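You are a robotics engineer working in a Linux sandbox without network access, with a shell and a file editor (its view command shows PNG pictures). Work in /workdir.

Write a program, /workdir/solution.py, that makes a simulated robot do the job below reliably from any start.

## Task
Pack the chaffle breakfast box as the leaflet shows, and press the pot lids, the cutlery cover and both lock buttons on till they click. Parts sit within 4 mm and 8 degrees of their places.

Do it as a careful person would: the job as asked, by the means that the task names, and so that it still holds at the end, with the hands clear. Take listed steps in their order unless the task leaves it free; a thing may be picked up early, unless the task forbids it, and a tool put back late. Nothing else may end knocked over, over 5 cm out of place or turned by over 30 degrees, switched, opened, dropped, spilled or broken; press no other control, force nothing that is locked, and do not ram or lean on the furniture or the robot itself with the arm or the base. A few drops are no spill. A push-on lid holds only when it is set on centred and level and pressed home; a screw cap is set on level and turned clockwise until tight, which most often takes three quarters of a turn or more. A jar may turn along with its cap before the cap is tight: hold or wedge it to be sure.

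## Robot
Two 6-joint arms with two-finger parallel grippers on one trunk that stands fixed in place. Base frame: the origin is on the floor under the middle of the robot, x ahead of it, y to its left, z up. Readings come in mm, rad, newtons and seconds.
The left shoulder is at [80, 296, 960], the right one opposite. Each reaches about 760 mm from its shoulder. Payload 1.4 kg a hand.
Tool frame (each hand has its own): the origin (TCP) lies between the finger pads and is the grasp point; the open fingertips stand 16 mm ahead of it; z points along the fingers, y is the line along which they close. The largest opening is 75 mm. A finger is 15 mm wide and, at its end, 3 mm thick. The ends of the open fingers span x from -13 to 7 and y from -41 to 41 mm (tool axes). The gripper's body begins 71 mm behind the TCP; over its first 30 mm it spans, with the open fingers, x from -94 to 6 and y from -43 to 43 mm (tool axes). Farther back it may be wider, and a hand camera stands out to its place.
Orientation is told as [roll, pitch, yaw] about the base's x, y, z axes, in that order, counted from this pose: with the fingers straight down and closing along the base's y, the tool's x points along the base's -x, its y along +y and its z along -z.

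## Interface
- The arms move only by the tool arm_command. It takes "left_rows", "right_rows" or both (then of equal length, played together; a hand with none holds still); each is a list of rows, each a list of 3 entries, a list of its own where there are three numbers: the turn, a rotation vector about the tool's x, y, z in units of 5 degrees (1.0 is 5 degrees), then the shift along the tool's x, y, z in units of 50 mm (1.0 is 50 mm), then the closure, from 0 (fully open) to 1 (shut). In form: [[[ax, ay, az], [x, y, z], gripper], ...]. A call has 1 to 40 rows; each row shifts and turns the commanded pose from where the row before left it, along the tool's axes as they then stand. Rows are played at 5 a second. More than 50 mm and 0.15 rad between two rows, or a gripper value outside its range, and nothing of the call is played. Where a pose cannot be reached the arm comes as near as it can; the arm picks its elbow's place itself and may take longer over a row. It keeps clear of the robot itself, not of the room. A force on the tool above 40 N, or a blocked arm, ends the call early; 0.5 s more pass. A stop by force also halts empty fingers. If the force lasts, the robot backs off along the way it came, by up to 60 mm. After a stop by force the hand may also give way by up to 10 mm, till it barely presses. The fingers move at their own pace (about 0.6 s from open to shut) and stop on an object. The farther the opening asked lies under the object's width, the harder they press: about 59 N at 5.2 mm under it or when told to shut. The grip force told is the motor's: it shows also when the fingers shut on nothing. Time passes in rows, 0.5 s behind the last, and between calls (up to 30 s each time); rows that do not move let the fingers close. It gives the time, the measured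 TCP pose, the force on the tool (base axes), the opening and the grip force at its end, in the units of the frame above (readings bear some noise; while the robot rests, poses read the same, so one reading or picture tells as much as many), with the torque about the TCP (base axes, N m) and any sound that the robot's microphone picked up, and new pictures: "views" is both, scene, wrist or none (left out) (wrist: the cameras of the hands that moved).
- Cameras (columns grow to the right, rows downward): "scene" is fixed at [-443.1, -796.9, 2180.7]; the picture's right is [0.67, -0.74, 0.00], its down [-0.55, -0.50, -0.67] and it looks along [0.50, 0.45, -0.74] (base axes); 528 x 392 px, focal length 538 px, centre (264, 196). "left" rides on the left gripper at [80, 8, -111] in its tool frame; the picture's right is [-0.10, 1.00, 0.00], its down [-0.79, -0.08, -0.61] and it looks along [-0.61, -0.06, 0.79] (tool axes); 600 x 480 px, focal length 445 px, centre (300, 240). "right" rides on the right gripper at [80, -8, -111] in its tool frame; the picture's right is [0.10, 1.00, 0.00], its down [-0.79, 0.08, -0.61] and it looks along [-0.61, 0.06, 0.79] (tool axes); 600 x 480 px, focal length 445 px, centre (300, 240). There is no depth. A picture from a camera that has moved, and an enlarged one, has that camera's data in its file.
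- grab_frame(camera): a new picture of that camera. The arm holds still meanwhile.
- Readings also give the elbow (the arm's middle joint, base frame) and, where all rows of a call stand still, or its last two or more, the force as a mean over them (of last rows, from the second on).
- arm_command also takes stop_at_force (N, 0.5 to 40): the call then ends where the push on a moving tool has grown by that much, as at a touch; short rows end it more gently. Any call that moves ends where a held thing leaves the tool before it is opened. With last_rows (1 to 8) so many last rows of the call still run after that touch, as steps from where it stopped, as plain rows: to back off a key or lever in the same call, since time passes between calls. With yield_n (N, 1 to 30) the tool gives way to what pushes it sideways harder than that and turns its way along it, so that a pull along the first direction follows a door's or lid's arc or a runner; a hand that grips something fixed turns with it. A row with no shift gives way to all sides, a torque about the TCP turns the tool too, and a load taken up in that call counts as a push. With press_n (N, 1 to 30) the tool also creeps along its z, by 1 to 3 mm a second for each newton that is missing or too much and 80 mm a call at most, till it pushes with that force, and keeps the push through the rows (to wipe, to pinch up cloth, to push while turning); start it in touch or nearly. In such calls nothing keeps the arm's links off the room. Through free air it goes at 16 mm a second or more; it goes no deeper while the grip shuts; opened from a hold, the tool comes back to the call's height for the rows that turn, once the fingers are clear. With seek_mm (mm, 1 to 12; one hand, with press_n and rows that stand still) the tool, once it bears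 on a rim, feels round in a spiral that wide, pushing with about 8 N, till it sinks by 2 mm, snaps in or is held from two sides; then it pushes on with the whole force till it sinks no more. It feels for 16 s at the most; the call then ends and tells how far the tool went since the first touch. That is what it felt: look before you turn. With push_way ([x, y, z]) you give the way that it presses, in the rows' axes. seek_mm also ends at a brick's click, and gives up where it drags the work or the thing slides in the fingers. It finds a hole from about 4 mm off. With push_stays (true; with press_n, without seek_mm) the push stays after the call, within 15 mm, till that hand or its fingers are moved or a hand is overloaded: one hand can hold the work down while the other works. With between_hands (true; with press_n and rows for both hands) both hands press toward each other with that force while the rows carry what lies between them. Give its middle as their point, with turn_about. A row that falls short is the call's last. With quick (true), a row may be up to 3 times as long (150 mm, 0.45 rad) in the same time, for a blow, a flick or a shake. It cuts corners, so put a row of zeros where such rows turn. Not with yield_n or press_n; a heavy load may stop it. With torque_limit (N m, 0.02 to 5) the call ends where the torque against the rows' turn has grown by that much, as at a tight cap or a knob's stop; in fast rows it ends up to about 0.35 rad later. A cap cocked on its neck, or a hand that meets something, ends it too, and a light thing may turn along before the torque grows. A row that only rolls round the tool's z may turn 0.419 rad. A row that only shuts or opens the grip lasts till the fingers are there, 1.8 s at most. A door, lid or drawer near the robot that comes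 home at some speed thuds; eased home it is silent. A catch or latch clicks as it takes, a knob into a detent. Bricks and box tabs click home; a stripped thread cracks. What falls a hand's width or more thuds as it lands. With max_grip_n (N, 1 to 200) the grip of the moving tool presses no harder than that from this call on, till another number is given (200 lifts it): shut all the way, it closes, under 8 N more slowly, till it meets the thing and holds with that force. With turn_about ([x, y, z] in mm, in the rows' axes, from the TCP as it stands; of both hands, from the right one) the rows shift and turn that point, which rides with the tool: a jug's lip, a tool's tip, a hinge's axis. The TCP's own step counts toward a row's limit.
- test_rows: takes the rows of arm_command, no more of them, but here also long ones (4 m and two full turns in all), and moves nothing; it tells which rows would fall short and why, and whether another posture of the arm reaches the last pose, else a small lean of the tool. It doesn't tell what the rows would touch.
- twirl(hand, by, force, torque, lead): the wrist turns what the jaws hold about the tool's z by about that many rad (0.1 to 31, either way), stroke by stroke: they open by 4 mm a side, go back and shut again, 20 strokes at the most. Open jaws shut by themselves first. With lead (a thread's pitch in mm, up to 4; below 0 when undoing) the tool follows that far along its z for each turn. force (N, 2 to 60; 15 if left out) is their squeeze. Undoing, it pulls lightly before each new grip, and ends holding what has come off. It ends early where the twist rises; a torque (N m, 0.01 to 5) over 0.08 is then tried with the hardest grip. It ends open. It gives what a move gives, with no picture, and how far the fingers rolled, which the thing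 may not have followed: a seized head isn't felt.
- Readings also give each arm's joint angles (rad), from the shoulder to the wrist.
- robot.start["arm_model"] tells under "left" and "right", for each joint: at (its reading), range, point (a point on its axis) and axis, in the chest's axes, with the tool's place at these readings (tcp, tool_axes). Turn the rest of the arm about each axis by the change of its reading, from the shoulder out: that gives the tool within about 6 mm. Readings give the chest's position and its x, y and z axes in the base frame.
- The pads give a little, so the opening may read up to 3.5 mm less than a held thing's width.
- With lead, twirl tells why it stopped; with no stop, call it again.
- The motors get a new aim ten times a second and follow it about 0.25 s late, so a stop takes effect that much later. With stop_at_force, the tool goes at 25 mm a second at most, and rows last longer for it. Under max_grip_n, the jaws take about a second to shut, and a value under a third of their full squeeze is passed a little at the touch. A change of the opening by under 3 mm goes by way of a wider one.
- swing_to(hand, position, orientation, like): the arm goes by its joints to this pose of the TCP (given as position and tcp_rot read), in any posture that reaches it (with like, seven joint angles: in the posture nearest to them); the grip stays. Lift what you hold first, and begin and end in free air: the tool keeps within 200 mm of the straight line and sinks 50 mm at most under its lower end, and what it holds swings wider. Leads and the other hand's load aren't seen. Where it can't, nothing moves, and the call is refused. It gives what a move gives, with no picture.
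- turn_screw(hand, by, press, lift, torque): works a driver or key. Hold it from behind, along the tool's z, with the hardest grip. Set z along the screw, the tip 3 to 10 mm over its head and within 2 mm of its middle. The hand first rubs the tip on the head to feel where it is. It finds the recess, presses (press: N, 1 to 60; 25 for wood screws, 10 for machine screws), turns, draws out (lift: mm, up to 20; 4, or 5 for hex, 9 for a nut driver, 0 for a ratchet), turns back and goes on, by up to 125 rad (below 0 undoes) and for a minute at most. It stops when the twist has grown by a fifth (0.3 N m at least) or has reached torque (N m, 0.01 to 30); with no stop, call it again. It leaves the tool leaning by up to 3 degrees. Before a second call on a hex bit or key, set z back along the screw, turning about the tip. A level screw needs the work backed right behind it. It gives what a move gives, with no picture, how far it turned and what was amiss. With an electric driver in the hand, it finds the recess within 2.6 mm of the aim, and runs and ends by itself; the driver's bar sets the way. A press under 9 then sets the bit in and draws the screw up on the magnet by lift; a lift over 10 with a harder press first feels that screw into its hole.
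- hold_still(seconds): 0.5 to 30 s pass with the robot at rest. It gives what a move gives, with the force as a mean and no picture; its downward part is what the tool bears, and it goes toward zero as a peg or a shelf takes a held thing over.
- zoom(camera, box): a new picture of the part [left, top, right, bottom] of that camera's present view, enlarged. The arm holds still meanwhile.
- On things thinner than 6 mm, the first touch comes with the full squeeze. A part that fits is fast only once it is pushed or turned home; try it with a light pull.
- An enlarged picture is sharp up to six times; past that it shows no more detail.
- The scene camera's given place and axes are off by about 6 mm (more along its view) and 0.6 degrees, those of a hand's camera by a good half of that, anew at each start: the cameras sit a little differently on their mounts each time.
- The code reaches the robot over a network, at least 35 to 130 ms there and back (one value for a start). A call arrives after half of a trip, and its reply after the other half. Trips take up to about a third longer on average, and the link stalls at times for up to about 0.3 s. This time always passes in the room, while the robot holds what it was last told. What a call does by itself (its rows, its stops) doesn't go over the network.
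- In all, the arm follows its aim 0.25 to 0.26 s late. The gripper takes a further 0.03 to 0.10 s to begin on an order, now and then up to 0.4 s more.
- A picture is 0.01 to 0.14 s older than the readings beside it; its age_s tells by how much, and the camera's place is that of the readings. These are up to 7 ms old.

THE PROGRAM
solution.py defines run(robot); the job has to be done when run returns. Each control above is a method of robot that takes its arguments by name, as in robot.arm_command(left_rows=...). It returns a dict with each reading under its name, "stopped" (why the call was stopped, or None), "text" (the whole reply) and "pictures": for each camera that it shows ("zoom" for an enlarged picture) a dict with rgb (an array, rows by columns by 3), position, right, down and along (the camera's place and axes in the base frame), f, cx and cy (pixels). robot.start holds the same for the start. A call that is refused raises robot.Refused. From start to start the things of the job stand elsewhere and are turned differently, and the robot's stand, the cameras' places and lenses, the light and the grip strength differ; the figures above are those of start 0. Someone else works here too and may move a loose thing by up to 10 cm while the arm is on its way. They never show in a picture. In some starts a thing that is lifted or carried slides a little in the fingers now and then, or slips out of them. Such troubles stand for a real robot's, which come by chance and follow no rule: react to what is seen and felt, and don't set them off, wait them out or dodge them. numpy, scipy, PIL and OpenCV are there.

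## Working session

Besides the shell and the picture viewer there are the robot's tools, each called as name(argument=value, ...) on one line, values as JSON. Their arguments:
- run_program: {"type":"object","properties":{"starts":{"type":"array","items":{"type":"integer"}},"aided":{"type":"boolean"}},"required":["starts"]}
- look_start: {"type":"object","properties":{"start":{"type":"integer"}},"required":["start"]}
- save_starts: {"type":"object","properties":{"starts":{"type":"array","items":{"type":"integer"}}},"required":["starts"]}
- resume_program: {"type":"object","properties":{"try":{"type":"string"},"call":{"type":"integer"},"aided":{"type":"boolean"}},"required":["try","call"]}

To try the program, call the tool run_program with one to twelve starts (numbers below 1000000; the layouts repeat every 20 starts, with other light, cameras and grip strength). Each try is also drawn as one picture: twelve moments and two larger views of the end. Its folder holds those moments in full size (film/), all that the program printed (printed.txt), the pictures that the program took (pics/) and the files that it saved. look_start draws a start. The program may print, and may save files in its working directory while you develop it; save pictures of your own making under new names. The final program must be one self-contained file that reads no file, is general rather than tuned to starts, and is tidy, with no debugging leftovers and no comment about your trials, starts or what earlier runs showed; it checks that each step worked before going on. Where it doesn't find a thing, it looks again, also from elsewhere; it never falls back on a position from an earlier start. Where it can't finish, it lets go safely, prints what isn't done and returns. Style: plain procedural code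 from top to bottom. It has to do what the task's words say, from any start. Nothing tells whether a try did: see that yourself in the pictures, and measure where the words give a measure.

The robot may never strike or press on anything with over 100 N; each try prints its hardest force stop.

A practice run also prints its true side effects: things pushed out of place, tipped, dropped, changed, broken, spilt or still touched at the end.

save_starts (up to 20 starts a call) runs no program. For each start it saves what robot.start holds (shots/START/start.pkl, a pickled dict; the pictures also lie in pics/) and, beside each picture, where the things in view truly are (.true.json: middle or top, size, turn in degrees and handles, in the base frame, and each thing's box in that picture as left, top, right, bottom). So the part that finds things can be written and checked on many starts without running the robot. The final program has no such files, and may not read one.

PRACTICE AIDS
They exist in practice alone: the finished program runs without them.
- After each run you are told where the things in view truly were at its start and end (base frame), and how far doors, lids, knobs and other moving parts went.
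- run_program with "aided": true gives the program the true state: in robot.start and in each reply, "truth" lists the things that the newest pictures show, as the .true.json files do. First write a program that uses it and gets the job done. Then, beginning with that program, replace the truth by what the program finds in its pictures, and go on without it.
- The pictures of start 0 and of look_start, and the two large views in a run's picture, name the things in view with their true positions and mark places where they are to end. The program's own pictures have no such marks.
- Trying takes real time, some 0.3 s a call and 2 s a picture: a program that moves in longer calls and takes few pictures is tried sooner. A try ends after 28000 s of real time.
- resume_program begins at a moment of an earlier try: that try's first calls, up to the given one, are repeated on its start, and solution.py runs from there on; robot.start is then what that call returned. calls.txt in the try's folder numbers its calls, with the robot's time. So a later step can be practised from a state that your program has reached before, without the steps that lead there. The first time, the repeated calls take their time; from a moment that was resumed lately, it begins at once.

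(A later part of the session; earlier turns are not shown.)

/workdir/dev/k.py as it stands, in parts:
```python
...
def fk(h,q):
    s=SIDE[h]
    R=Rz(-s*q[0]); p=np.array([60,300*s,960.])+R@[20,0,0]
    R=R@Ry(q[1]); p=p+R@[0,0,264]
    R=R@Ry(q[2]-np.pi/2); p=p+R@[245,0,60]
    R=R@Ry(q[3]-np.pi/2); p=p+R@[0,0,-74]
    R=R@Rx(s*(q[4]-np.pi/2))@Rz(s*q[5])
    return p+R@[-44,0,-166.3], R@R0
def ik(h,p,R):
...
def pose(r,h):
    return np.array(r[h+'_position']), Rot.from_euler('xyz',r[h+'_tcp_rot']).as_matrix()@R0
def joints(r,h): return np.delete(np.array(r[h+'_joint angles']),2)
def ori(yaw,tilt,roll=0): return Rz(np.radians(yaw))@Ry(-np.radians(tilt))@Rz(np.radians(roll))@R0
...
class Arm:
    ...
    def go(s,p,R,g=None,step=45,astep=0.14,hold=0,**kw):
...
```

run_program(starts=[3,16], aided=true)

```text
start 3: the program ran to its end; ended at 26 s after 43 calls; force stops 0; side effects: none; picture: runs/005_start3/film.png
truly, at the start (base frame, mm): breakfast box middle [556.0, -47.0, 778.0], turned -89.0 degrees; long divider middle [636.0, 182.0, 775.0], turned -103.0 degrees; short divider middle [605.0, 190.0, 775.0], turned -103.0 degrees; short divider middle [574.0, 197.0, 775.0], turned -103.0 degrees; ice pack middle [790.0, 367.0, 766.0], turned 100.0 degrees; chaffle half middle [499.0, 343.0, 763.0], turned 91.0 degrees; chaffle half middle [364.0, 101.0, 763.0], turned 10.0 degrees; chaffle half middle [403.0, 443.0, 763.0], turned -21.0 degrees; chaffle half middle [361.0, 357.0, 769.0], turned 173.0 degrees; sausage link middle [343.0, 296.0, 750.0], turned -7.0 degrees; sausage link middle [545.0, 420.0, 750.0], turned 101.0 degrees; syrup pot middle [362.0, -127.0, 759.0], turned 49.0 degrees; cream cheese pot middle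 [370.0, 42.0, 759.0], turned 81.0 degrees; breakfast box lid middle [598.0, -350.0, 748.0], turned -90.0 degrees; travel fork middle [398.0, -430.0, 744.0], turned -94.0 degrees; travel spoon middle [331.0, -376.0, 744.0], turned -92.0 degrees
truly, at the end (base frame, mm): breakfast box middle [556.0, -47.0, 778.0], turned -89.0 degrees; long divider middle [636.0, 182.0, 775.0], turned -103.0 degrees; short divider middle [605.0, 190.0, 775.0], turned -103.0 degrees; short divider middle [574.0, 197.0, 775.0], turned -103.0 degrees; ice pack middle [790.0, 367.0, 766.0], turned 100.0 degrees; chaffle half middle [499.0, 343.0, 763.0], turned 91.0 degrees; chaffle half middle [364.0, 101.0, 763.0], turned 10.0 degrees; chaffle half middle [361.0, 357.0, 769.0], turned 173.0 degrees; sausage link middle [343.0, 296.0, 750.0], turned -7.0 degrees; sausage link middle [545.0, 420.0, 750.0], turned 101.0 degrees; syrup pot middle [362.0, -127.0, 759.0], turned 49.0 degrees; cream cheese pot middle [370.0, 42.0, 759.0], turned 81.0 degrees; breakfast box lid middle [598.0, -350.0, 748.0], turned -90.0 degrees; travel fork middle [398.0, -430.0, 744.0], turned -94.0 degrees; travel spoon middle [331.0, -376.0, 744.0], turned -92.0 degrees; pot lid middle [388.0, -51.0, 745.0], turned -171.0 degrees
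1 left [ 651.93   54.01 1027.29] None
7 right [ 655.9  -133.66 1035.48] None
12 right [619.92 -24.19 967.15] None
17 right [487.62 -86.15 932.21] None
20 right [ 524.02 -111.16  865.28] None
23 right [516.38 -22.36 860.99] None
26 right [526.3  -90.77 910.5 ] None
29 right [514.85 -36.72 913.55] None
32 right [ 551.52 -347.21  893.48] None
35 right [ 473.22 -350.96  900.68] None
38 right [ 385.59 -405.58  867.8 ] None
41 right [ 395.21 -143.45  867.8 ] None

start 16: the program ran to its end; ended at 29 s after 43 calls; force stops 0; side effects: none; picture: runs/005_start16/film.png
truly, at the start (base frame, mm): breakfast box middle [570.0, -109.0, 778.0], turned -89.0 degrees; long divider middle [682.0, 179.0, 775.0], turned -107.0 degrees; short divider middle [651.0, 189.0, 775.0], turned -107.0 degrees; short divider middle [621.0, 198.0, 775.0], turned -107.0 degrees; ice pack middle [735.0, 339.0, 766.0], turned 58.0 degrees; chaffle half middle [341.0, 348.0, 763.0], turned 33.0 degrees; chaffle half middle [461.0, -10.0, 763.0], turned -89.0 degrees; chaffle half middle [541.0, 174.0, 763.0], turned 98.0 degrees; chaffle half middle [633.0, 325.0, 763.0], turned 80.0 degrees; sausage link middle [379.0, 273.0, 755.0], turned 23.0 degrees; sausage link middle [540.0, 297.0, 750.0], turned -111.0 degrees; syrup pot middle [436.0, -113.0, 759.0], turned -159.0 degrees; cream cheese pot middle [346.0, 15.0, 759.0], turned -150.0 degrees; breakfast box lid middle [598.0, -400.0, 748.0], turned -90.0 degrees; travel fork middle [398.0, -465.0, 744.0], turned -89.0 degrees; travel spoon middle [342.0, -459.0, 744.0], turned -101.0 degrees
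truly, at the end (base frame, mm): breakfast box middle [588.0, -42.0, 778.0], turned -88.0 degrees; long divider middle [682.0, 179.0, 775.0], turned -107.0 degrees; short divider middle [651.0, 189.0, 775.0], turned -107.0 degrees; short divider middle [621.0, 198.0, 775.0], turned -107.0 degrees; ice pack middle [735.0, 339.0, 766.0], turned 58.0 degrees; chaffle half middle [461.0, -10.0, 763.0], turned -89.0 degrees; chaffle half middle [541.0, 174.0, 763.0], turned 98.0 degrees; chaffle half middle [633.0, 325.0, 763.0], turned 80.0 degrees; sausage link middle [379.0, 273.0, 755.0], turned 23.0 degrees; sausage link middle [540.0, 297.0, 750.0], turned -111.0 degrees; syrup pot middle [436.0, -113.0, 759.0], turned -159.0 degrees; cream cheese pot middle [346.0, 15.0, 759.0], turned -150.0 degrees; breakfast box lid middle [598.0, -400.0, 748.0], turned -90.0 degrees; travel fork middle [398.0, -465.0, 744.0], turned -89.0 degrees; travel spoon middle [342.0, -459.0, 744.0], turned -101.0 degrees; pot lid middle [334.0, -99.0, 745.0], turned -173.0 degrees
1 left [ 661.47    0.88 1014.46] None
7 right [ 670.62 -185.68 1035.48] None
12 right [635.65 -76.72 970.85] None
17 right [ 503.7  -137.89  934.84] None
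20 right [ 540.53 -168.18  866.43] None
23 right [531.49 -78.29 862.56] None
26 right [ 540.88 -147.13  912.02] None
29 right [535.71 -92.1  914.56] None
32 right [ 551.97 -392.99  893.48] None
35 right [ 473.14 -400.4   900.68] None
38 right [ 385.59 -405.58  867.8 ] None
41 right [ 395.21 -143.45  867.8 ] None
```

```bash
cd /workdir; ls -la --time-style=full-iso runs/*_start16/pics runs/005_start3/pics | awk '{print $7,$9}' | grep png | tr '\n' ' '
```

```text
00:00:00.000000000 000_left.png 00:00:00.000000000 000_right.png 00:00:00.000000000 000_scene.png 00:00:00.000000000 001_left.png 00:00:00.000000000 002_zoom.png 00:00:00.000000000 003_zoom.png 00:00:00.000000000 004_zoom.png 00:00:00.000000000 005_zoom.png 00:00:00.000000000 008_right.png 00:00:00.000000000 009_zoom.png 00:00:00.000000000 010_zoom.png 00:00:00.000000000 011_zoom.png 00:00:00.000000000 012_zoom.png 00:00:00.000000000 013_right.png 00:00:00.000000000 014_zoom.png 00:00:00.000000000 015_zoom.png 00:00:00.000000000 016_zoom.png 00:00:00.000000000 017_zoom.png 00:00:00.000000000 019_right.png 00:00:00.000000000 020_zoom.png 00:00:00.000000000 021_zoom.png 00:00:00.000000000 022_right.png 00:00:00.000000000 023_zoom.png 00:00:00.000000000 024_zoom.png 00:00:00.000000000 025_right.png 00:00:00.000000000 027_zoom.png 00:00:00.000000000 028_zoom.png 00:00:00.000000000 029_right.png 00:00:00.000000000 030_zoom.png 00:00:00.000000000 031_zoom.png 00:00:00.000000000 032_right.png 00:00:00.000000000 033_zoom.png 00:00:00.000000000 034_zoom.png 00:00:00.000000000 035_right.png 00:00:00.000000000 037_zoom.png 00:00:00.000000000 038_zoom.png 00:00:00.000000000 039_right.png 00:00:00.000000000 040_zoom.png 00:00:00.000000000 041_zoom.png 00:00:00.000000000 042_right.png 00:00:00.000000000 043_zoom.png 00:00:00.000000000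 044_zoom.png 00:00:00.000000000 045_right.png 00:00:00.000000000 047_zoom.png 00:00:00.000000000 048_zoom.png 00:00:00.000000000 000_left.png 00:00:00.000000000 000_right.png 00:00:00.000000000 000_scene.png 00:00:00.000000000 001_left.png 00:00:00.000000000 002_zoom.png 00:00:00.000000000 003_zoom.png 00:00:00.000000000 004_zoom.png 00:00:00.000000000 005_zoom.png 00:00:00.000000000 008_right.png 00:00:00.000000000 009_zoom.png 00:00:00.000000000 010_zoom.png 00:00:00.000000000 011_zoom.png 00:00:00.000000000 012_zoom.png 00:00:00.000000000 013_right.png 00:00:00.000000000 014_zoom.png 00:00:00.000000000 015_zoom.png 00:00:00.000000000 016_zoom.png 00:00:00.000000000 017_zoom.png 00:00:00.000000000 018_right.png 00:00:00.000000000 020_zoom.png 00:00:00.000000000 021_zoom.png 00:00:00.000000000 022_right.png 00:00:00.000000000 023_zoom.png 00:00:00.000000000 024_zoom.png 00:00:00.000000000 025_right.png 00:00:00.000000000 026_zoom.png 00:00:00.000000000 027_zoom.png 00:00:00.000000000 028_right.png 00:00:00.000000000 030_zoom.png 00:00:00.000000000 031_zoom.png 00:00:00.000000000 032_right.png 00:00:00.000000000 033_zoom.png 00:00:00.000000000 034_zoom.png 00:00:00.000000000 035_right.png 00:00:00.000000000 036_zoom.png 00:00:00.000000000 037_zoom.png 00:00:00.000000000 038_right.png 00:00:00.000000000 039_zoom.png 00:00:00.000000000 040_zoom.png 00:00:00.000000000 041_right.png 00:00:00.000000000 043_zoom.png 00:00:00.000000000 044_zoom.png 00:00:00.000000000 045_right.png 00:00:00.000000000 046_zoom.png 00:00:00.000000000 047_zoom.png 
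```

```bash
cd /workdir; cat > dev/mont.py <<'EOF'
import sys,glob
from PIL import Image, ImageDraw
def mont(files,out,cols=3,rot=True,scale=1.0):
    ims=[Image.open(f).convert('RGB') if isinstance(f,str) else Image.fromarray(f) for f in files]
    if rot: ims=[i.rotate(180) if i.size!=(528,392) else i for i in ims]
    ims=[i.resize((int(i.width*scale),int(i.height*scale)),Image.LANCZOS) for i in ims]
    w=max(i.width for i in ims); h=max(i.height for i in ims)
    W=Image.new('RGB',(w*min(cols,len(ims)),h*((len(ims)+cols-1)//cols)))
    for k,i in enumerate(ims):
        W.paste(i,((k%cols)*w,(k//cols)*h))
        ImageDraw.Draw(W).text(((k%cols)*w+3,(k//cols)*h+3),files[k].split('/')[-1] if isinstance(files[k],str) else str(k),fill=(255,0,255))
    W.save(out)
if __name__=='__main__':
    d=sys.argv[1]; cols=int(sys.argv[2]); sc=float(sys.argv[3])
    fs=[]
    for n in sys.argv[4:]: fs+=sorted(glob.glob(f'{d}/{n}*.png')+glob.glob(f'{d}/{n}*.jpg'))
    mont(fs,'/tmp/m.png',cols,scale=sc)
EOF
python3 dev/mont.py runs/005_start3/pics 3 0.9 001 008 013 002 003 004 005 009 010 011 012 014; cp /tmp/m.png /tmp/a.png; python3 dev/mont.py runs/005_start3/pics 3 1 019 020 021 022 023 024 025 027 028
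```

```text
(no output)
```

View /tmp/a.png

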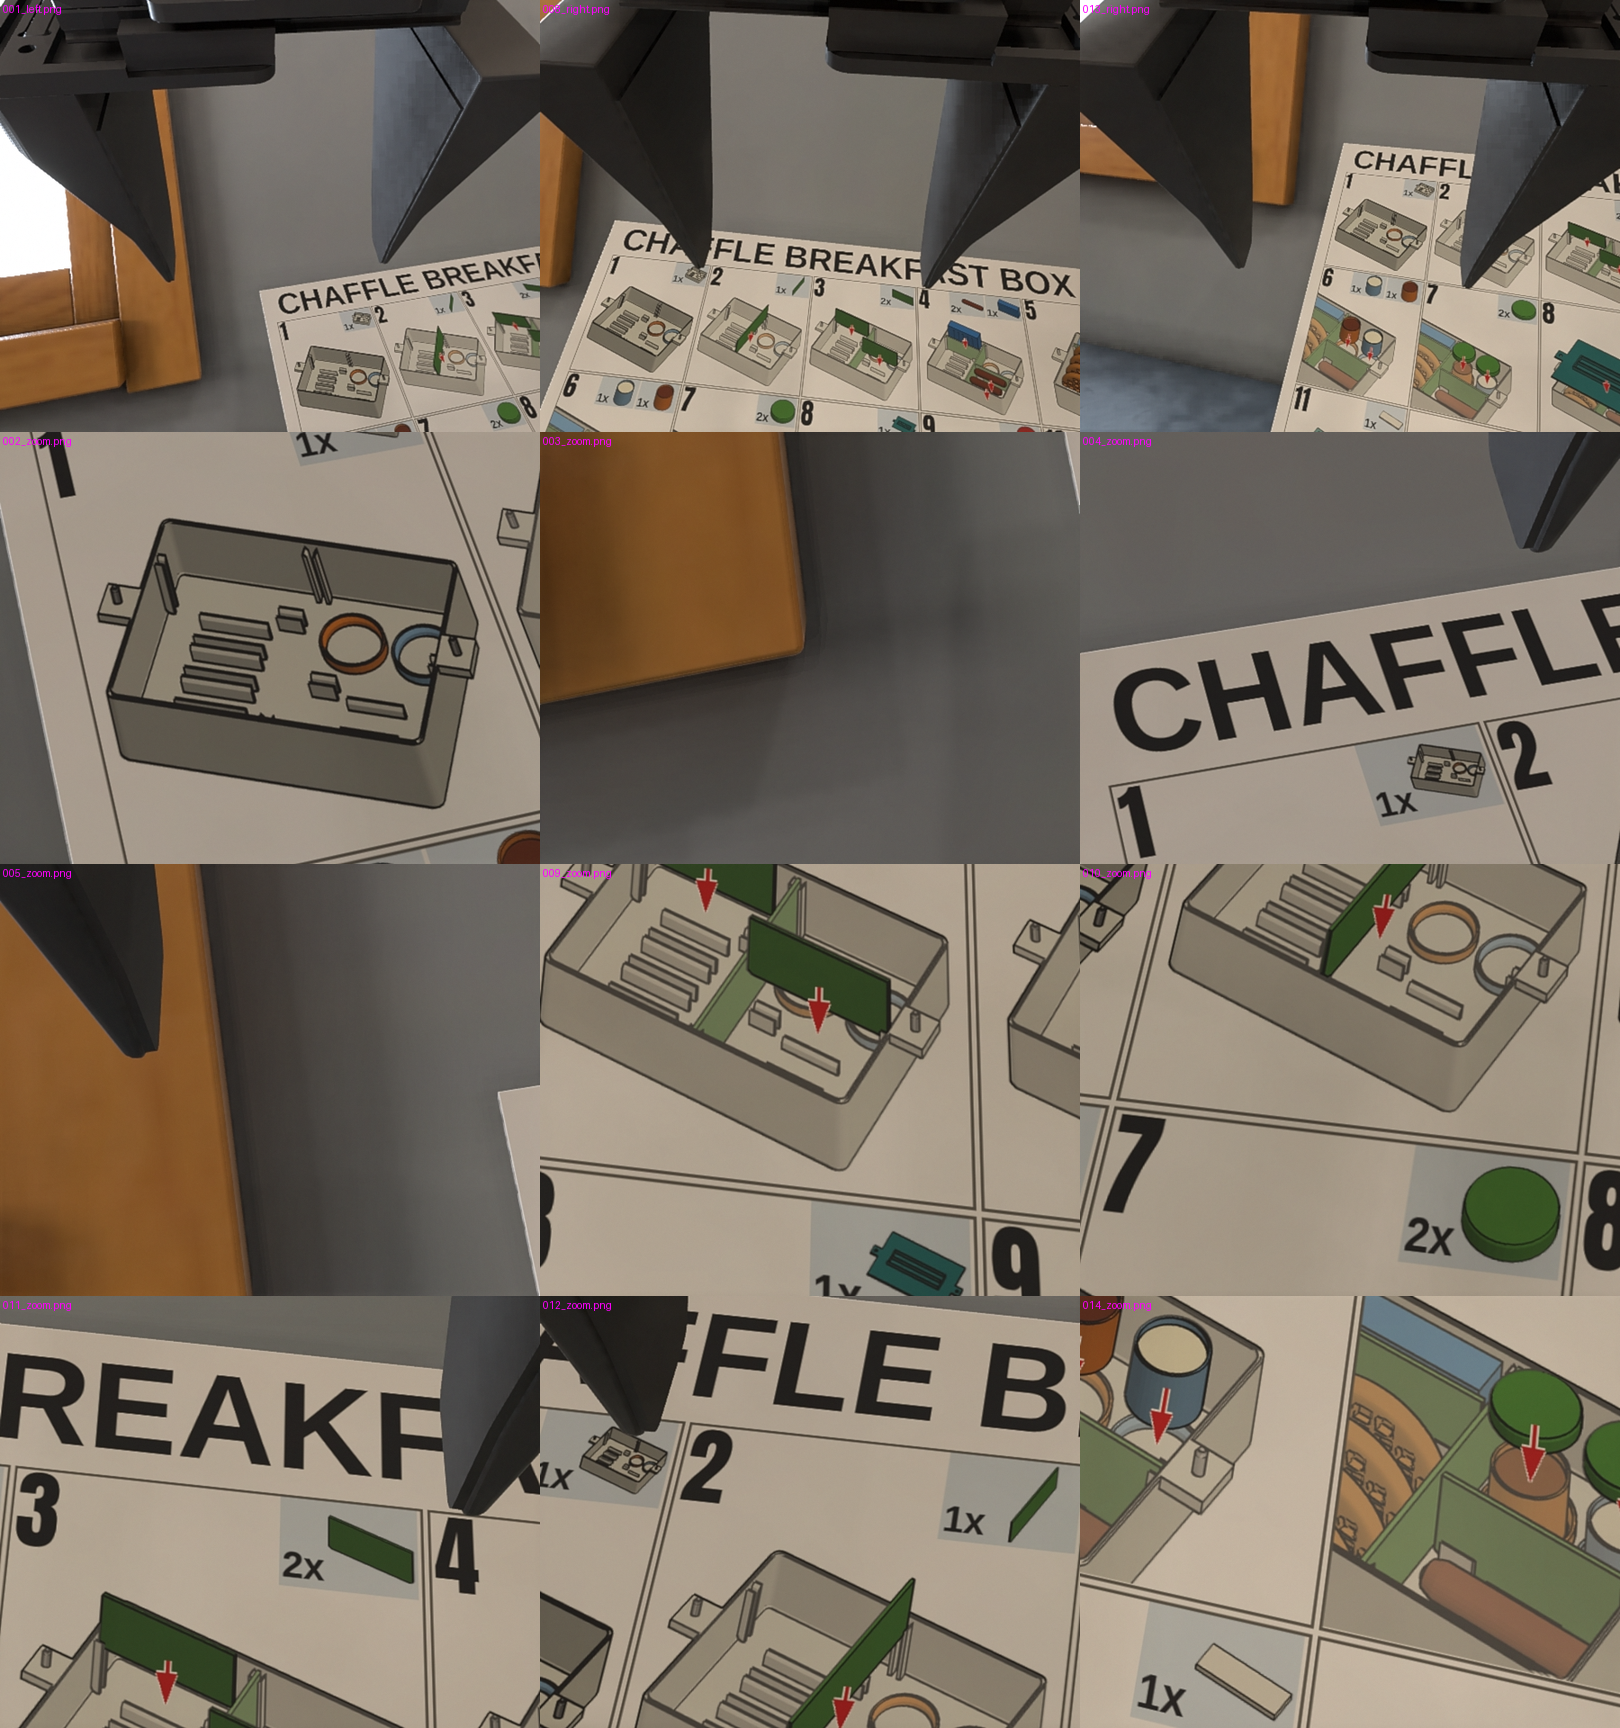

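View /tmp/m.png

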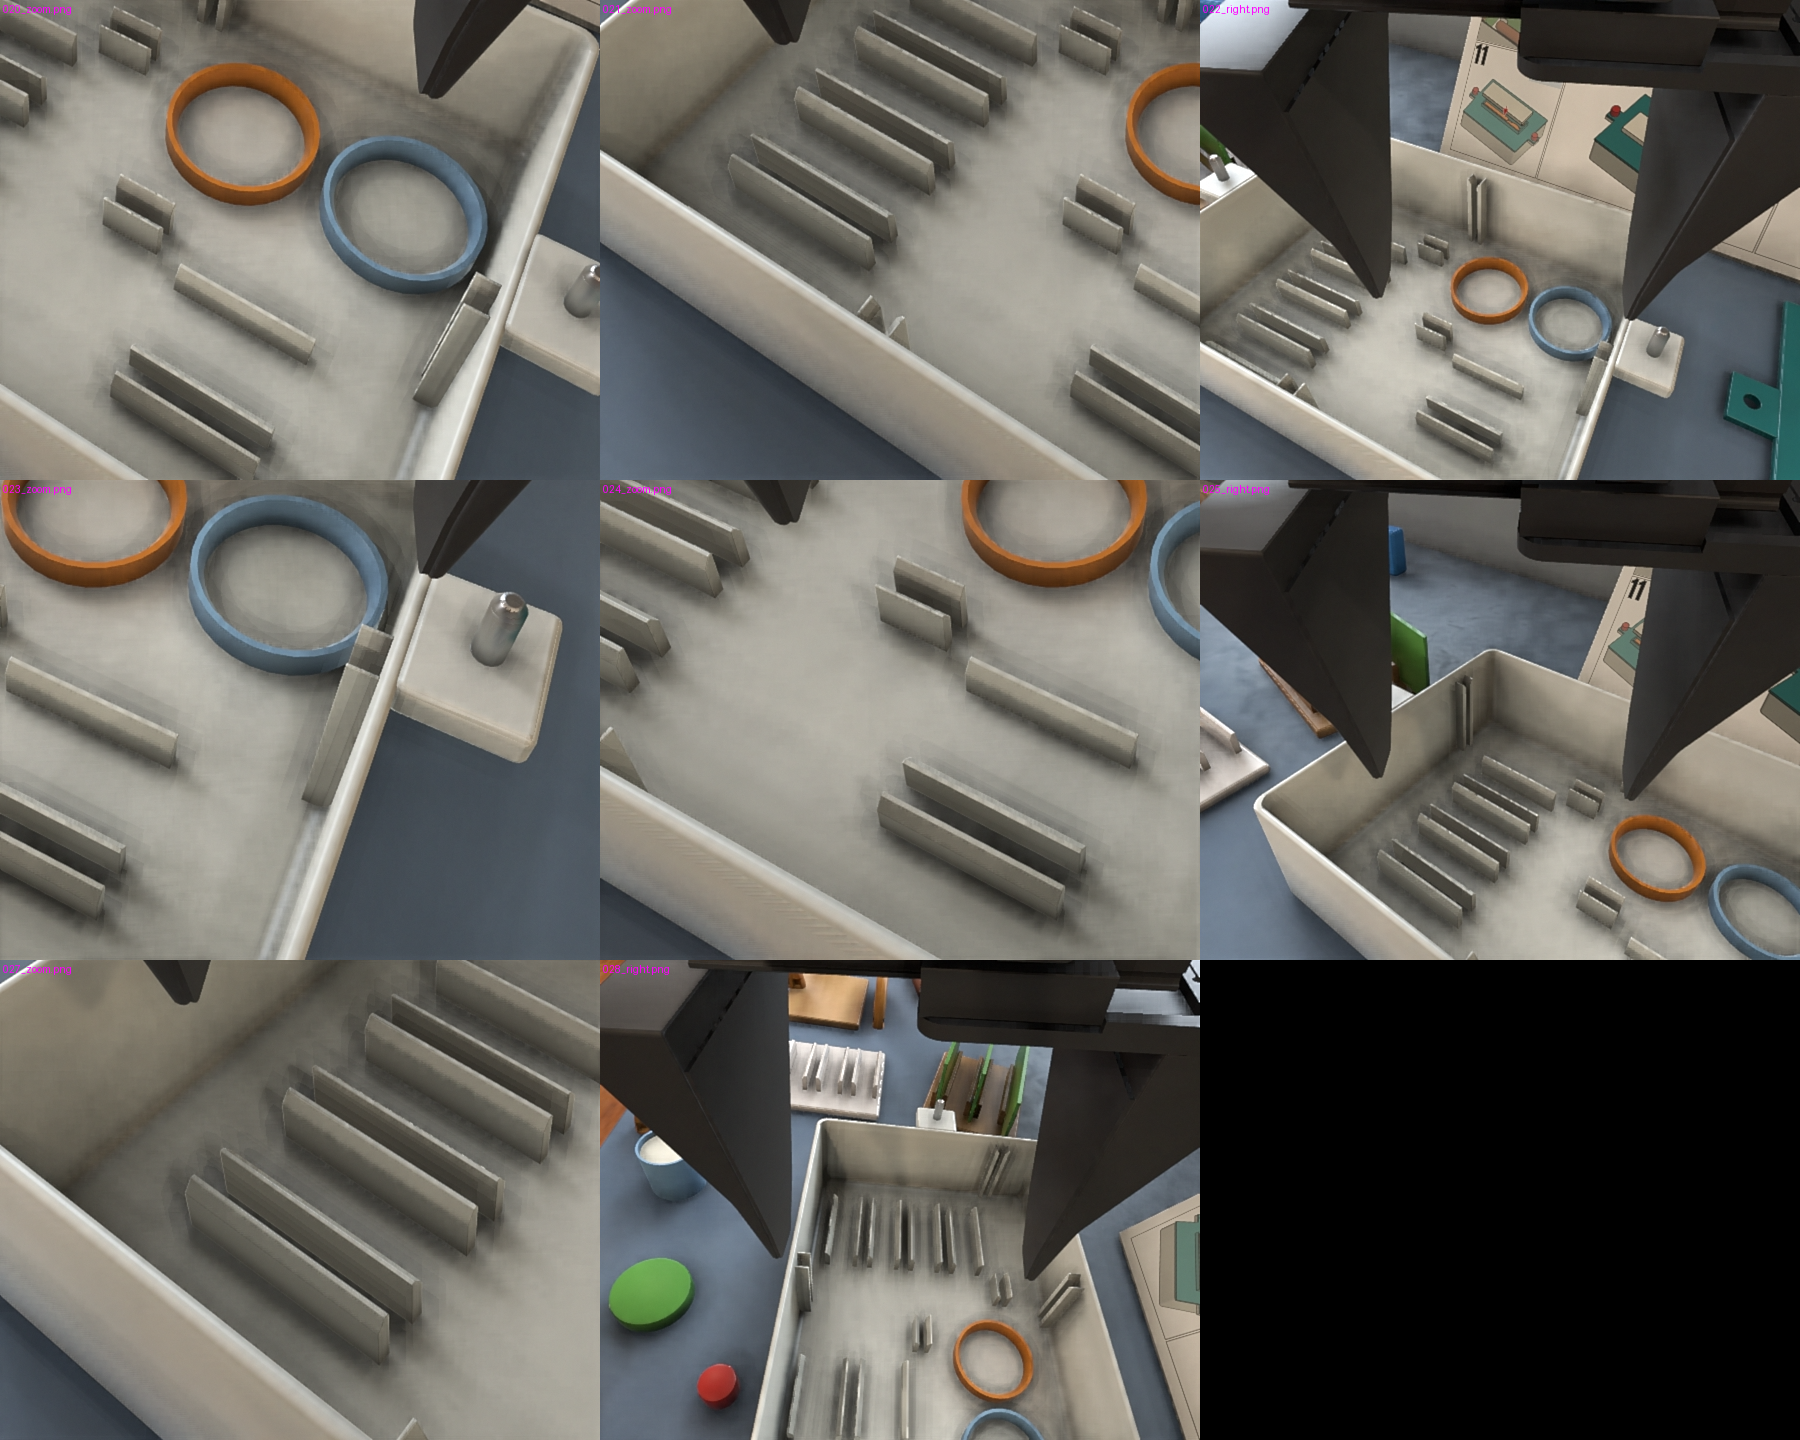

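```bash
cd /workdir; python3 dev/mont.py runs/005_start3/pics 3 0.9 018 031 034 037 038 039 040 041 043 044 046 047; ls runs/005_start3/pics | grep png | tr '\n' ' '
```

```text
000_left.png 000_right.png 000_scene.png 001_left.png 002_zoom.png 003_zoom.png 004_zoom.png 005_zoom.png 008_right.png 009_zoom.png 010_zoom.png 011_zoom.png 012_zoom.png 013_right.png 014_zoom.png 015_zoom.png 016_zoom.png 017_zoom.png 018_right.png 020_zoom.png 021_zoom.png 022_right.png 023_zoom.png 024_zoom.png 025_right.png 026_zoom.png 027_zoom.png 028_right.png 030_zoom.png 031_zoom.png 032_right.png 033_zoom.png 034_zoom.png 035_right.png 036_zoom.png 037_zoom.png 038_right.png 039_zoom.png 040_zoom.png 041_right.png 043_zoom.png 044_zoom.png 045_right.png 046_zoom.png 047_zoom.png 
```

View /tmp/m.png

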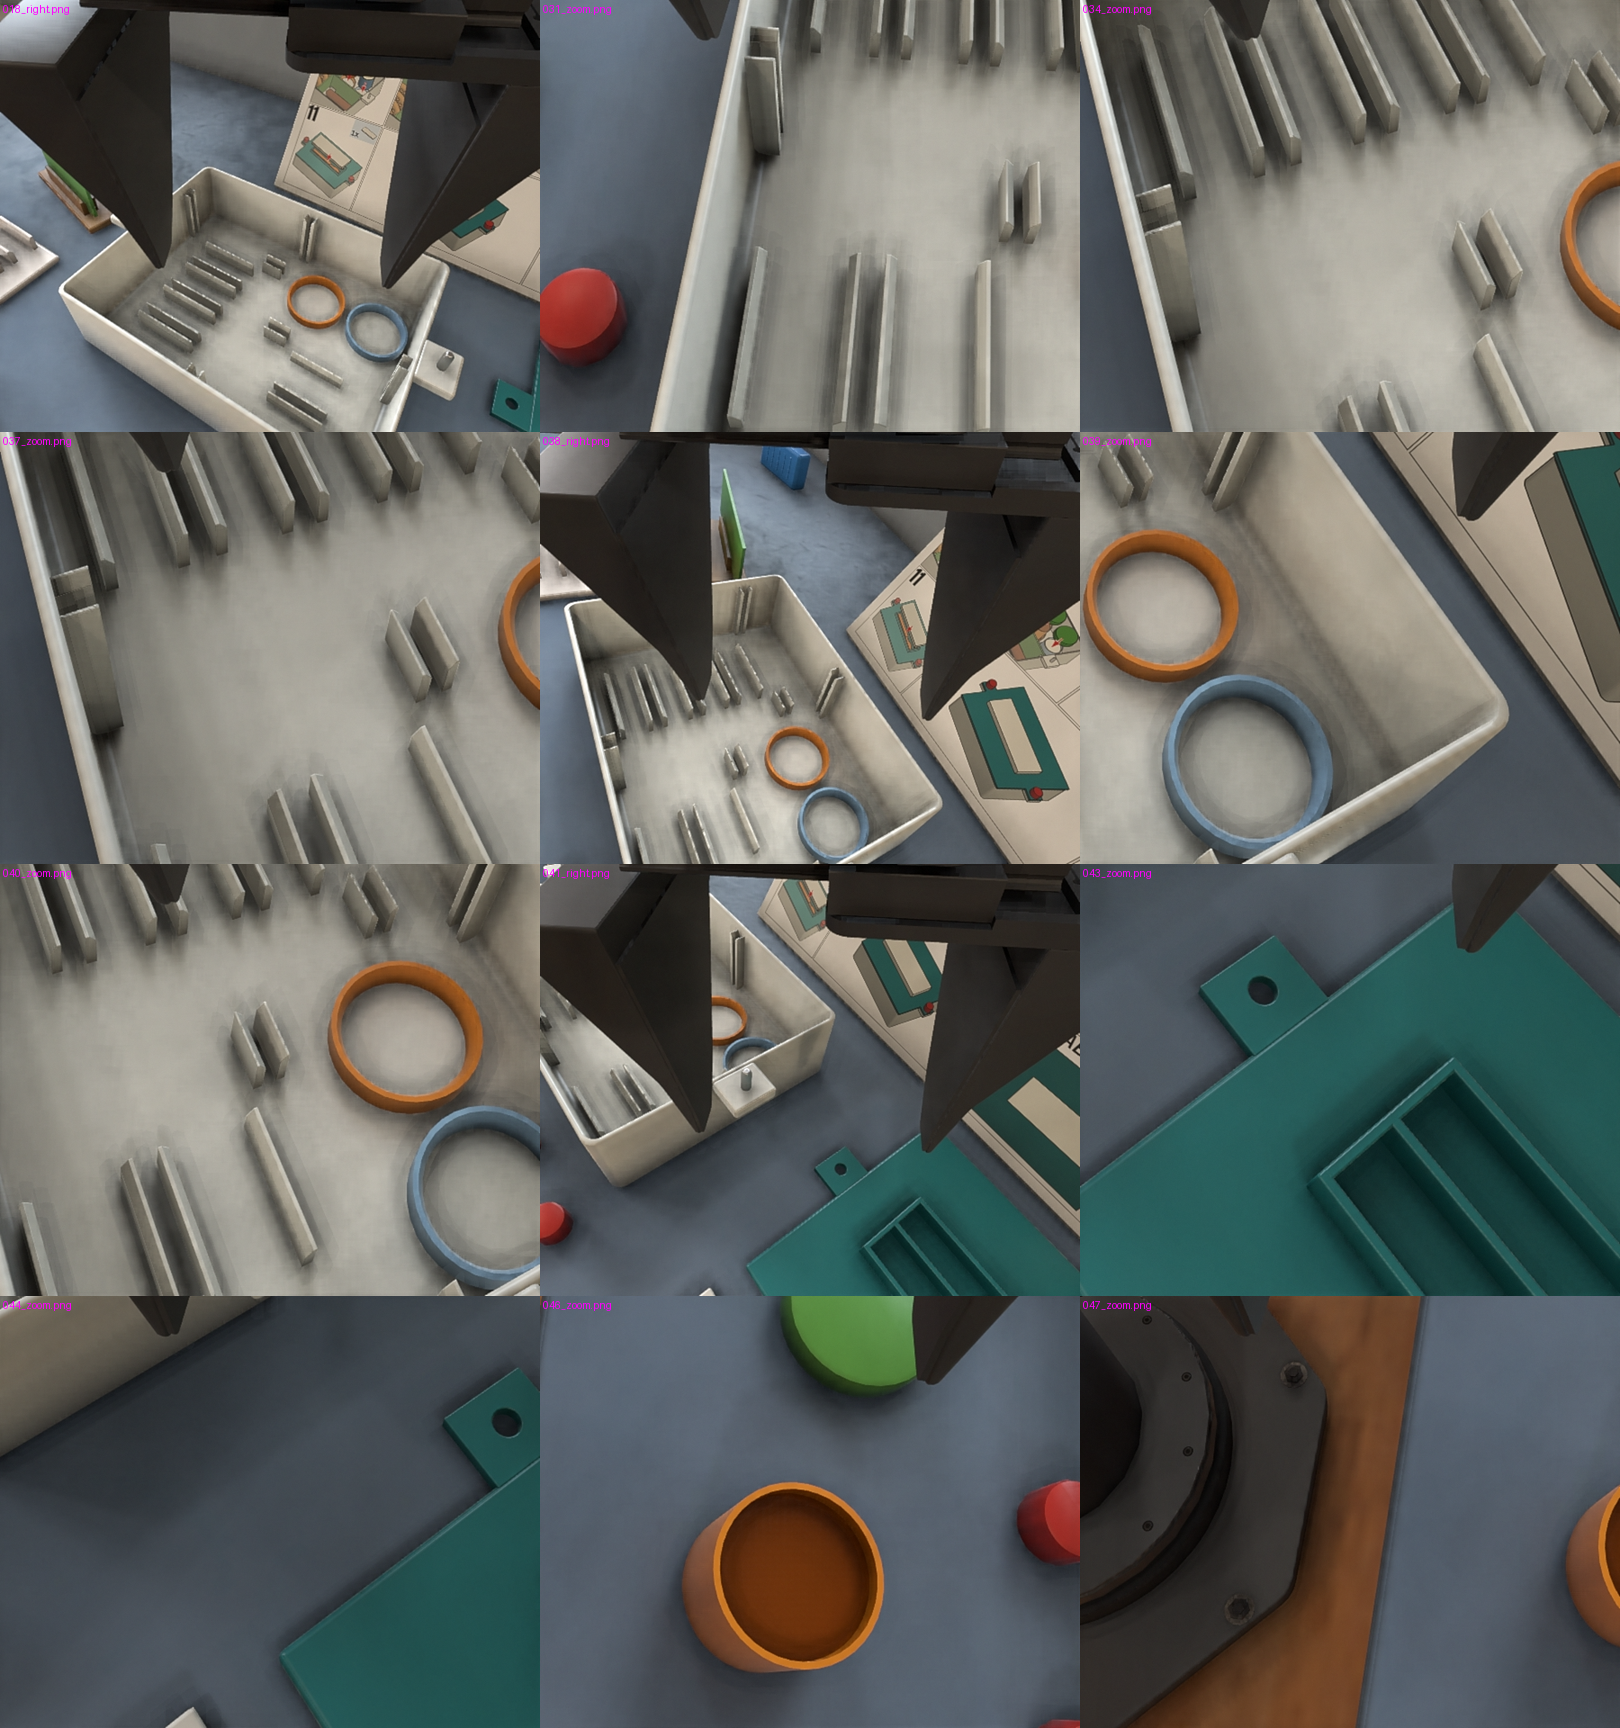

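```bash
cd /workdir; python3 - <<'EOF'
import sys; sys.path.insert(0,'dev')
from k import *
for d in ('runs/005_start3','runs/005_start16'):
  log=pickle.load(open(d+'/log.pkl','rb'))
  for i,(h,p,R,r) in enumerate(log):
    if p is None: continue
    mp,mR=pose(r,h)
    print(i,h,r['t'],'err',mp-p,np.degrees(Rot.from_matrix(mR@R.T).as_rotvec()),'q',joints(r,h),ik(h,p,R),r['stopped'])
    extra=[l for l in r['text'].split('\n') if not l.startswith(('t:','left_','right_','chest'))]
    print('    ',extra)
EOF
```

```text
0 left 2.6 err [-1.83 -2.21  1.01] [-0.12  0.31 -0.19] q [0.47 0.84 0.76 0.53 1.9  0.2 ] [0.46 0.84 0.77 0.52 1.9  0.2 ] None
     ["left joints allow a turn about the tool's z of: [2.269, -1.745]"]
5 left 5.7 err [ 2.2  0.1 -0.8] [0.17 0.03 0.08] q [-0.18  0.18  1.62  1.33  1.57 -0.  ] [-0.18  0.18  1.63  1.33  1.57 -0.01] None
     ["left joints allow a turn about the tool's z of: [2.094, -2.094]"]
6 right 8.1 err [-3.1   0.56  0.02] [0.17 0.19 0.03] q [0.34 0.78 0.79 0.63 1.88 0.22] [0.34 0.79 0.77 0.64 1.88 0.22] None
     ["right joints allow a turn about the tool's z of: [1.745, -2.269]"]
11 right 10.0 err [-1.62 -0.71  2.95] [ 0.08 -0.53 -0.04] q [0.52 0.87 0.83 0.59 1.85 0.24] [0.51 0.89 0.8  0.61 1.84 0.24] None
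     ["right joints allow a turn about the tool's z of: [1.745, -2.269]"]
16 right 12.6 err [0.48 0.65 1.89] [ 0.17 -0.59 -0.06] q [ 0.47  0.87  0.75  1.3   1.57 -0.01] [ 0.46  0.88  0.74  1.31  1.57 -0.01] None
     ["right joints allow a turn about the tool's z of: [2.094, -2.094]"]
19 right 14.1 err [-2.02 -1.04  2.52] [-0.03 -0.23  0.12] q [ 0.39  0.98  0.82  1.13  1.57 -0.01] [ 0.39  1.    0.79  1.15  1.57 -0.  ] None
     ["right joints allow a turn about the tool's z of: [2.094, -2.094]"]
22 right 15.5 err [-2.48  0.86  1.51] [ 0.14 -0.24 -0.02] q [0.55 1.03 0.74 1.05 1.57 0.  ] [ 0.55  1.06  0.7   1.07  1.57 -0.  ] None
     ["right joints allow a turn about the tool's z of: [2.094, -2.094]"]
25 right 18.0 err [-1.4  -0.03 -4.  ] [-0.2   0.81  0.  ] q [ 0.5   0.95  0.73  1.26  1.57 -1.02] [ 0.5   0.93  0.75  1.25  1.58 -1.02] None
     ["right joints allow a turn about the tool's z of: [0.524, -0.873]"]
28 right 19.6 err [ 36.95 -27.78   7.85] [-26.17 -20.07 118.48] q [ 0.49  1.13  0.32  1.33  1.58 -0.55] [0.44 0.94 0.73 1.3  1.57 1.54] None
     ['right hand out of reach, approached as far as the arm can: row 4 (row 4: joint 4 at its end (1 is at the shoulder); short by 3.0 mm and 0.07 rad)', "right joints allow a turn about the tool's z of: [0.0, -1.396]"]
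31 right 20.7 err [ -4.22 280.51   0.42] [-7.67 -6.75 63.96] q [ 0.49  1.15  0.39  1.3   1.58 -0.55] [-0.1   0.96  0.75  1.22  1.57 -0.  ] None
     ["right hand out of reach, approached as far as the arm can: row 1 (row 1: the arm can't take that pose from this posture; short by 40.0 mm and 0.122 rad)", "right joints allow a turn about the tool's z of: [0.0, -1.396]"]
34 right 22.2 err [ 66.48 240.36   8.12] [ -6.07 -16.95  64.16] q [ 0.46  1.07  0.5   1.35  1.68 -0.56] [-0.12  0.89  0.88  1.44  1.57 -0.  ] None
     ['right hand out of reach, approached as far as the arm can: row 3 (row 3: joint 4 at its end (1 is at the shoulder); short by 26.0 mm and 0.105 rad)', "right joints allow a turn about the tool's z of: [0.0, -1.396]"]
37 right 23.8 err [161.51 178.48  17.8 ] [ -7.28 -13.86  64.4 ] q [ 0.24  1.08  0.58  1.38  1.71 -0.57] [-0.31  0.67  1.42  1.23  1.57 -0.  ] None
     ["right joints allow a turn about the tool's z of: [0.175, -1.396]"]
40 right 26.1 err [-107.81   31.05  -10.3 ] [-4.56 -6.84 64.97] q [ 0.9   0.37  1.94  0.89  1.79 -0.65] [ 0.44  0.79  1.22  1.31  1.57 -0.  ] None
     ["right joints allow a turn about the tool's z of: [2.793, -1.396]"]
0 left 3.6 err [-0.47 -0.08  0.54] [-0.49  0.18  0.21] q [0.54 0.91 0.77 0.34 1.92 0.17] [0.54 0.91 0.77 0.34 1.92 0.16] None
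     ["left joints allow a turn about the tool's z of: [2.269, -1.92]"]
5 left 7.2 err [2.3 0.1 0.4] [ 0.16 -0.26 -0.03] q [-0.18  0.18  1.62  1.33  1.57 -0.01] [-0.18  0.18  1.63  1.33  1.57 -0.01] None
     ["left joints allow a turn about the tool's z of: [2.094, -2.094]"]
6 right 9.8 err [-2.22 -0.32  6.92] [ 0.51 -0.27  0.26] q [0.25 0.79 0.74 0.66 1.87 0.22] [0.25 0.81 0.73 0.65 1.88 0.22] None
     ["right joints allow a turn about the tool's z of: [1.745, -2.269]"]
11 right 11.8 err [ 2.05 -2.28  6.15] [-0.17 -0.31 -0.02] q [0.42 0.9  0.71 0.71 1.83 0.24] [0.42 0.9  0.75 0.69 1.83 0.25] None
     ["right joints allow a turn about the tool's z of: [1.745, -2.269]"]
16 right 14.5 err [-0.4   1.19  1.86] [ 0.04 -0.44 -0.27] q [ 0.35  0.9   0.68  1.38  1.57 -0.  ] [ 0.35  0.91  0.67  1.38  1.57 -0.01] None
     ["right joints allow a turn about the tool's z of: [2.094, -2.094]"]
19 right 16.0 err [-3.03 -1.22  3.27] [ 0.05 -0.19  0.13] q [ 0.27  1.02  0.74  1.21  1.57 -0.01] [ 0.27  1.04  0.69  1.23  1.57 -0.  ] None
     ["right joints allow a turn about the tool's z of: [2.094, -2.094]"]
22 right 17.8 err [ 0.91 -1.01  0.64] [ 0.19 -0.15 -0.17] q [ 0.44  1.02  0.77  1.08  1.57 -0.  ] [ 0.44  1.02  0.76  1.08  1.57 -0.  ] None
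     ["right joints allow a turn about the tool's z of: [2.094, -2.094]"]
25 right 20.3 err [-1.08  3.13 -6.62] [-0.02  0.9  -0.16] q [ 0.39  0.98  0.68  1.32  1.57 -1.01] [ 0.38  0.95  0.7   1.31  1.58 -1.02] None
     ["right joints allow a turn about the tool's z of: [0.524, -1.047]"]
28 right 22.0 err [ 17.79 -39.6   -5.36] [-21.22 -10.99 124.6 ] q [ 0.38  1.16  0.3   1.44  1.58 -0.62] [0.33 0.96 0.69 1.36 1.57 1.54] None
     ['right hand out of reach, approached as far as the arm can: row 4 (row 4: joint 4 at its end (1 is at the shoulder); short by 3.0 mm and 0.14 rad)', "right joints allow a turn about the tool's z of: [0.0, -1.396]"]
31 right 23.1 err [ -1.77 259.99   7.92] [-8.05 -0.54 67.29] q [ 0.38  1.21  0.24  1.49  1.58 -0.63] [-0.19  1.02  0.64  1.28  1.57 -0.  ] None
     ['right hand out of reach, approached as far as the arm can: row 1 (row 1: joint 4 at its end (1 is at the shoulder); short by 36.0 mm and 0.122 rad)', "right joints allow a turn about the tool's z of: [0.0, -1.396]"]
34 right 24.2 err [ 79.06 253.9   22.62] [ -4.09 -17.46  69.84] q [ 0.36  1.1   0.36  1.44  1.61 -0.63] [-0.24  0.95  0.77  1.49  1.57 -0.  ] None
     ['right hand out of reach, approached as far as the arm can: row 1 (row 1: joint 4 at its end (1 is at the shoulder); short by 8.0 mm and 0.035 rad)', "right joints allow a turn about the tool's z of: [0.0, -1.396]"]
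37 right 25.9 err [131.11 171.68   4.7 ] [ -2.65 -10.47  70.  ] q [ 0.23  0.93  0.9   1.26  1.66 -0.67] [-0.31  0.67  1.42  1.23  1.57 -0.  ] None
     ["right joints allow a turn about the tool's z of: [2.793, -1.396]"]
40 right 28.2 err [-118.71    8.15  -31.2 ] [ -2.64 -10.78  70.08] q [ 0.89  0.25  2.19  0.67  1.78 -0.76] [ 0.44  0.79  1.22  1.31  1.57 -0.  ] None
     ["right joints allow a turn about the tool's z of: [2.967, -1.222]"]
```

```bash
cd /workdir; cat >> dev/k.py <<'EOF'
def path_rows(poses,g):
    rows=[]
    for (p0,Ra),(p1,Rb) in zip(poses[:-1],poses[1:]):
        rows.append([(np.degrees(Rot.from_matrix(Ra.T@Rb).as_rotvec())/5).tolist(),(Ra.T@(p1-p0)/50).tolist(),g])
    return rows
def jgo(s,p,R,g=None,hold=0,**kw):
    if g is not None: s.g=g
    p=np.array(p,float); h=s.h
    q0=ik(h,s.p,s.R); q1=ik(h,p,R)
    for n in range(1,60):
        poses=[fk(h,q0+(q1-q0)*i/n) for i in range(n+1)]
        rows=path_rows(poses,s.g)
        if max(np.linalg.norm(r[0]) for r in rows)<np.degrees(0.145)/5 and max(np.linalg.norm(r[1]) for r in rows)<0.97: break
    rows+=[[[0,0,0],[0,0,0],s.g]]*hold
    r=s.robot.arm_command(**{h+'_rows':rows},**kw)
    s.p,s.R=p,R
    s.log.append((h,p,R,r))
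    extra=[l for l in r['text'].split('\n') if not l.startswith(('t:','left_','right_','chest')) and 'joints allow' not in l]
    if extra: print('   !!',extra)
    return r
Arm.jgo=jgo
EOF
cat > solution.py <<'EOF'
import sys; sys.path.insert(0,'/workdir/dev')
from k import *
def run(robot):
    t0=time.time()
    log=[]
    L=Arm(robot,'left',log); Rr=Arm(robot,'right',log)
    out=open('steps.txt','w')
    def rep(A,r,tag):
        mp,mR=pose(r,A.h)
        print(tag,r['t'],'cmd',A.p,'err',mp-A.p,np.degrees(Rot.from_matrix(mR@A.R.T).as_rotvec()),'dq',np.degrees(joints(r,A.h)-ik(A.h,A.p,A.R)),r[A.h+'_wrist_force'],file=out)
    L.jgo([330,350,980],ori(10,0))
    A=Rr
    rep(A,A.jgo([480,-150,880],ori(20,20)),'go')
    for ax in range(3):
        for sg,n,st in ((1,5,1.),(-1,5,1.),(1,3,5.),(-1,3,5.)):
            for i in range(n):
                rep(A,A.go(A.p+np.eye(3)[ax]*sg*st,A.R),f'ax{ax} {sg*st}')
    rep(A,A.go(A.p,A.R,hold=10),'hold')
    pickle.dump(log,open('log.pkl','wb'))
    print('real',time.strftime('%X',time.gmtime(t0)),time.time()-t0)
EOF
```

```text
(no output)
```

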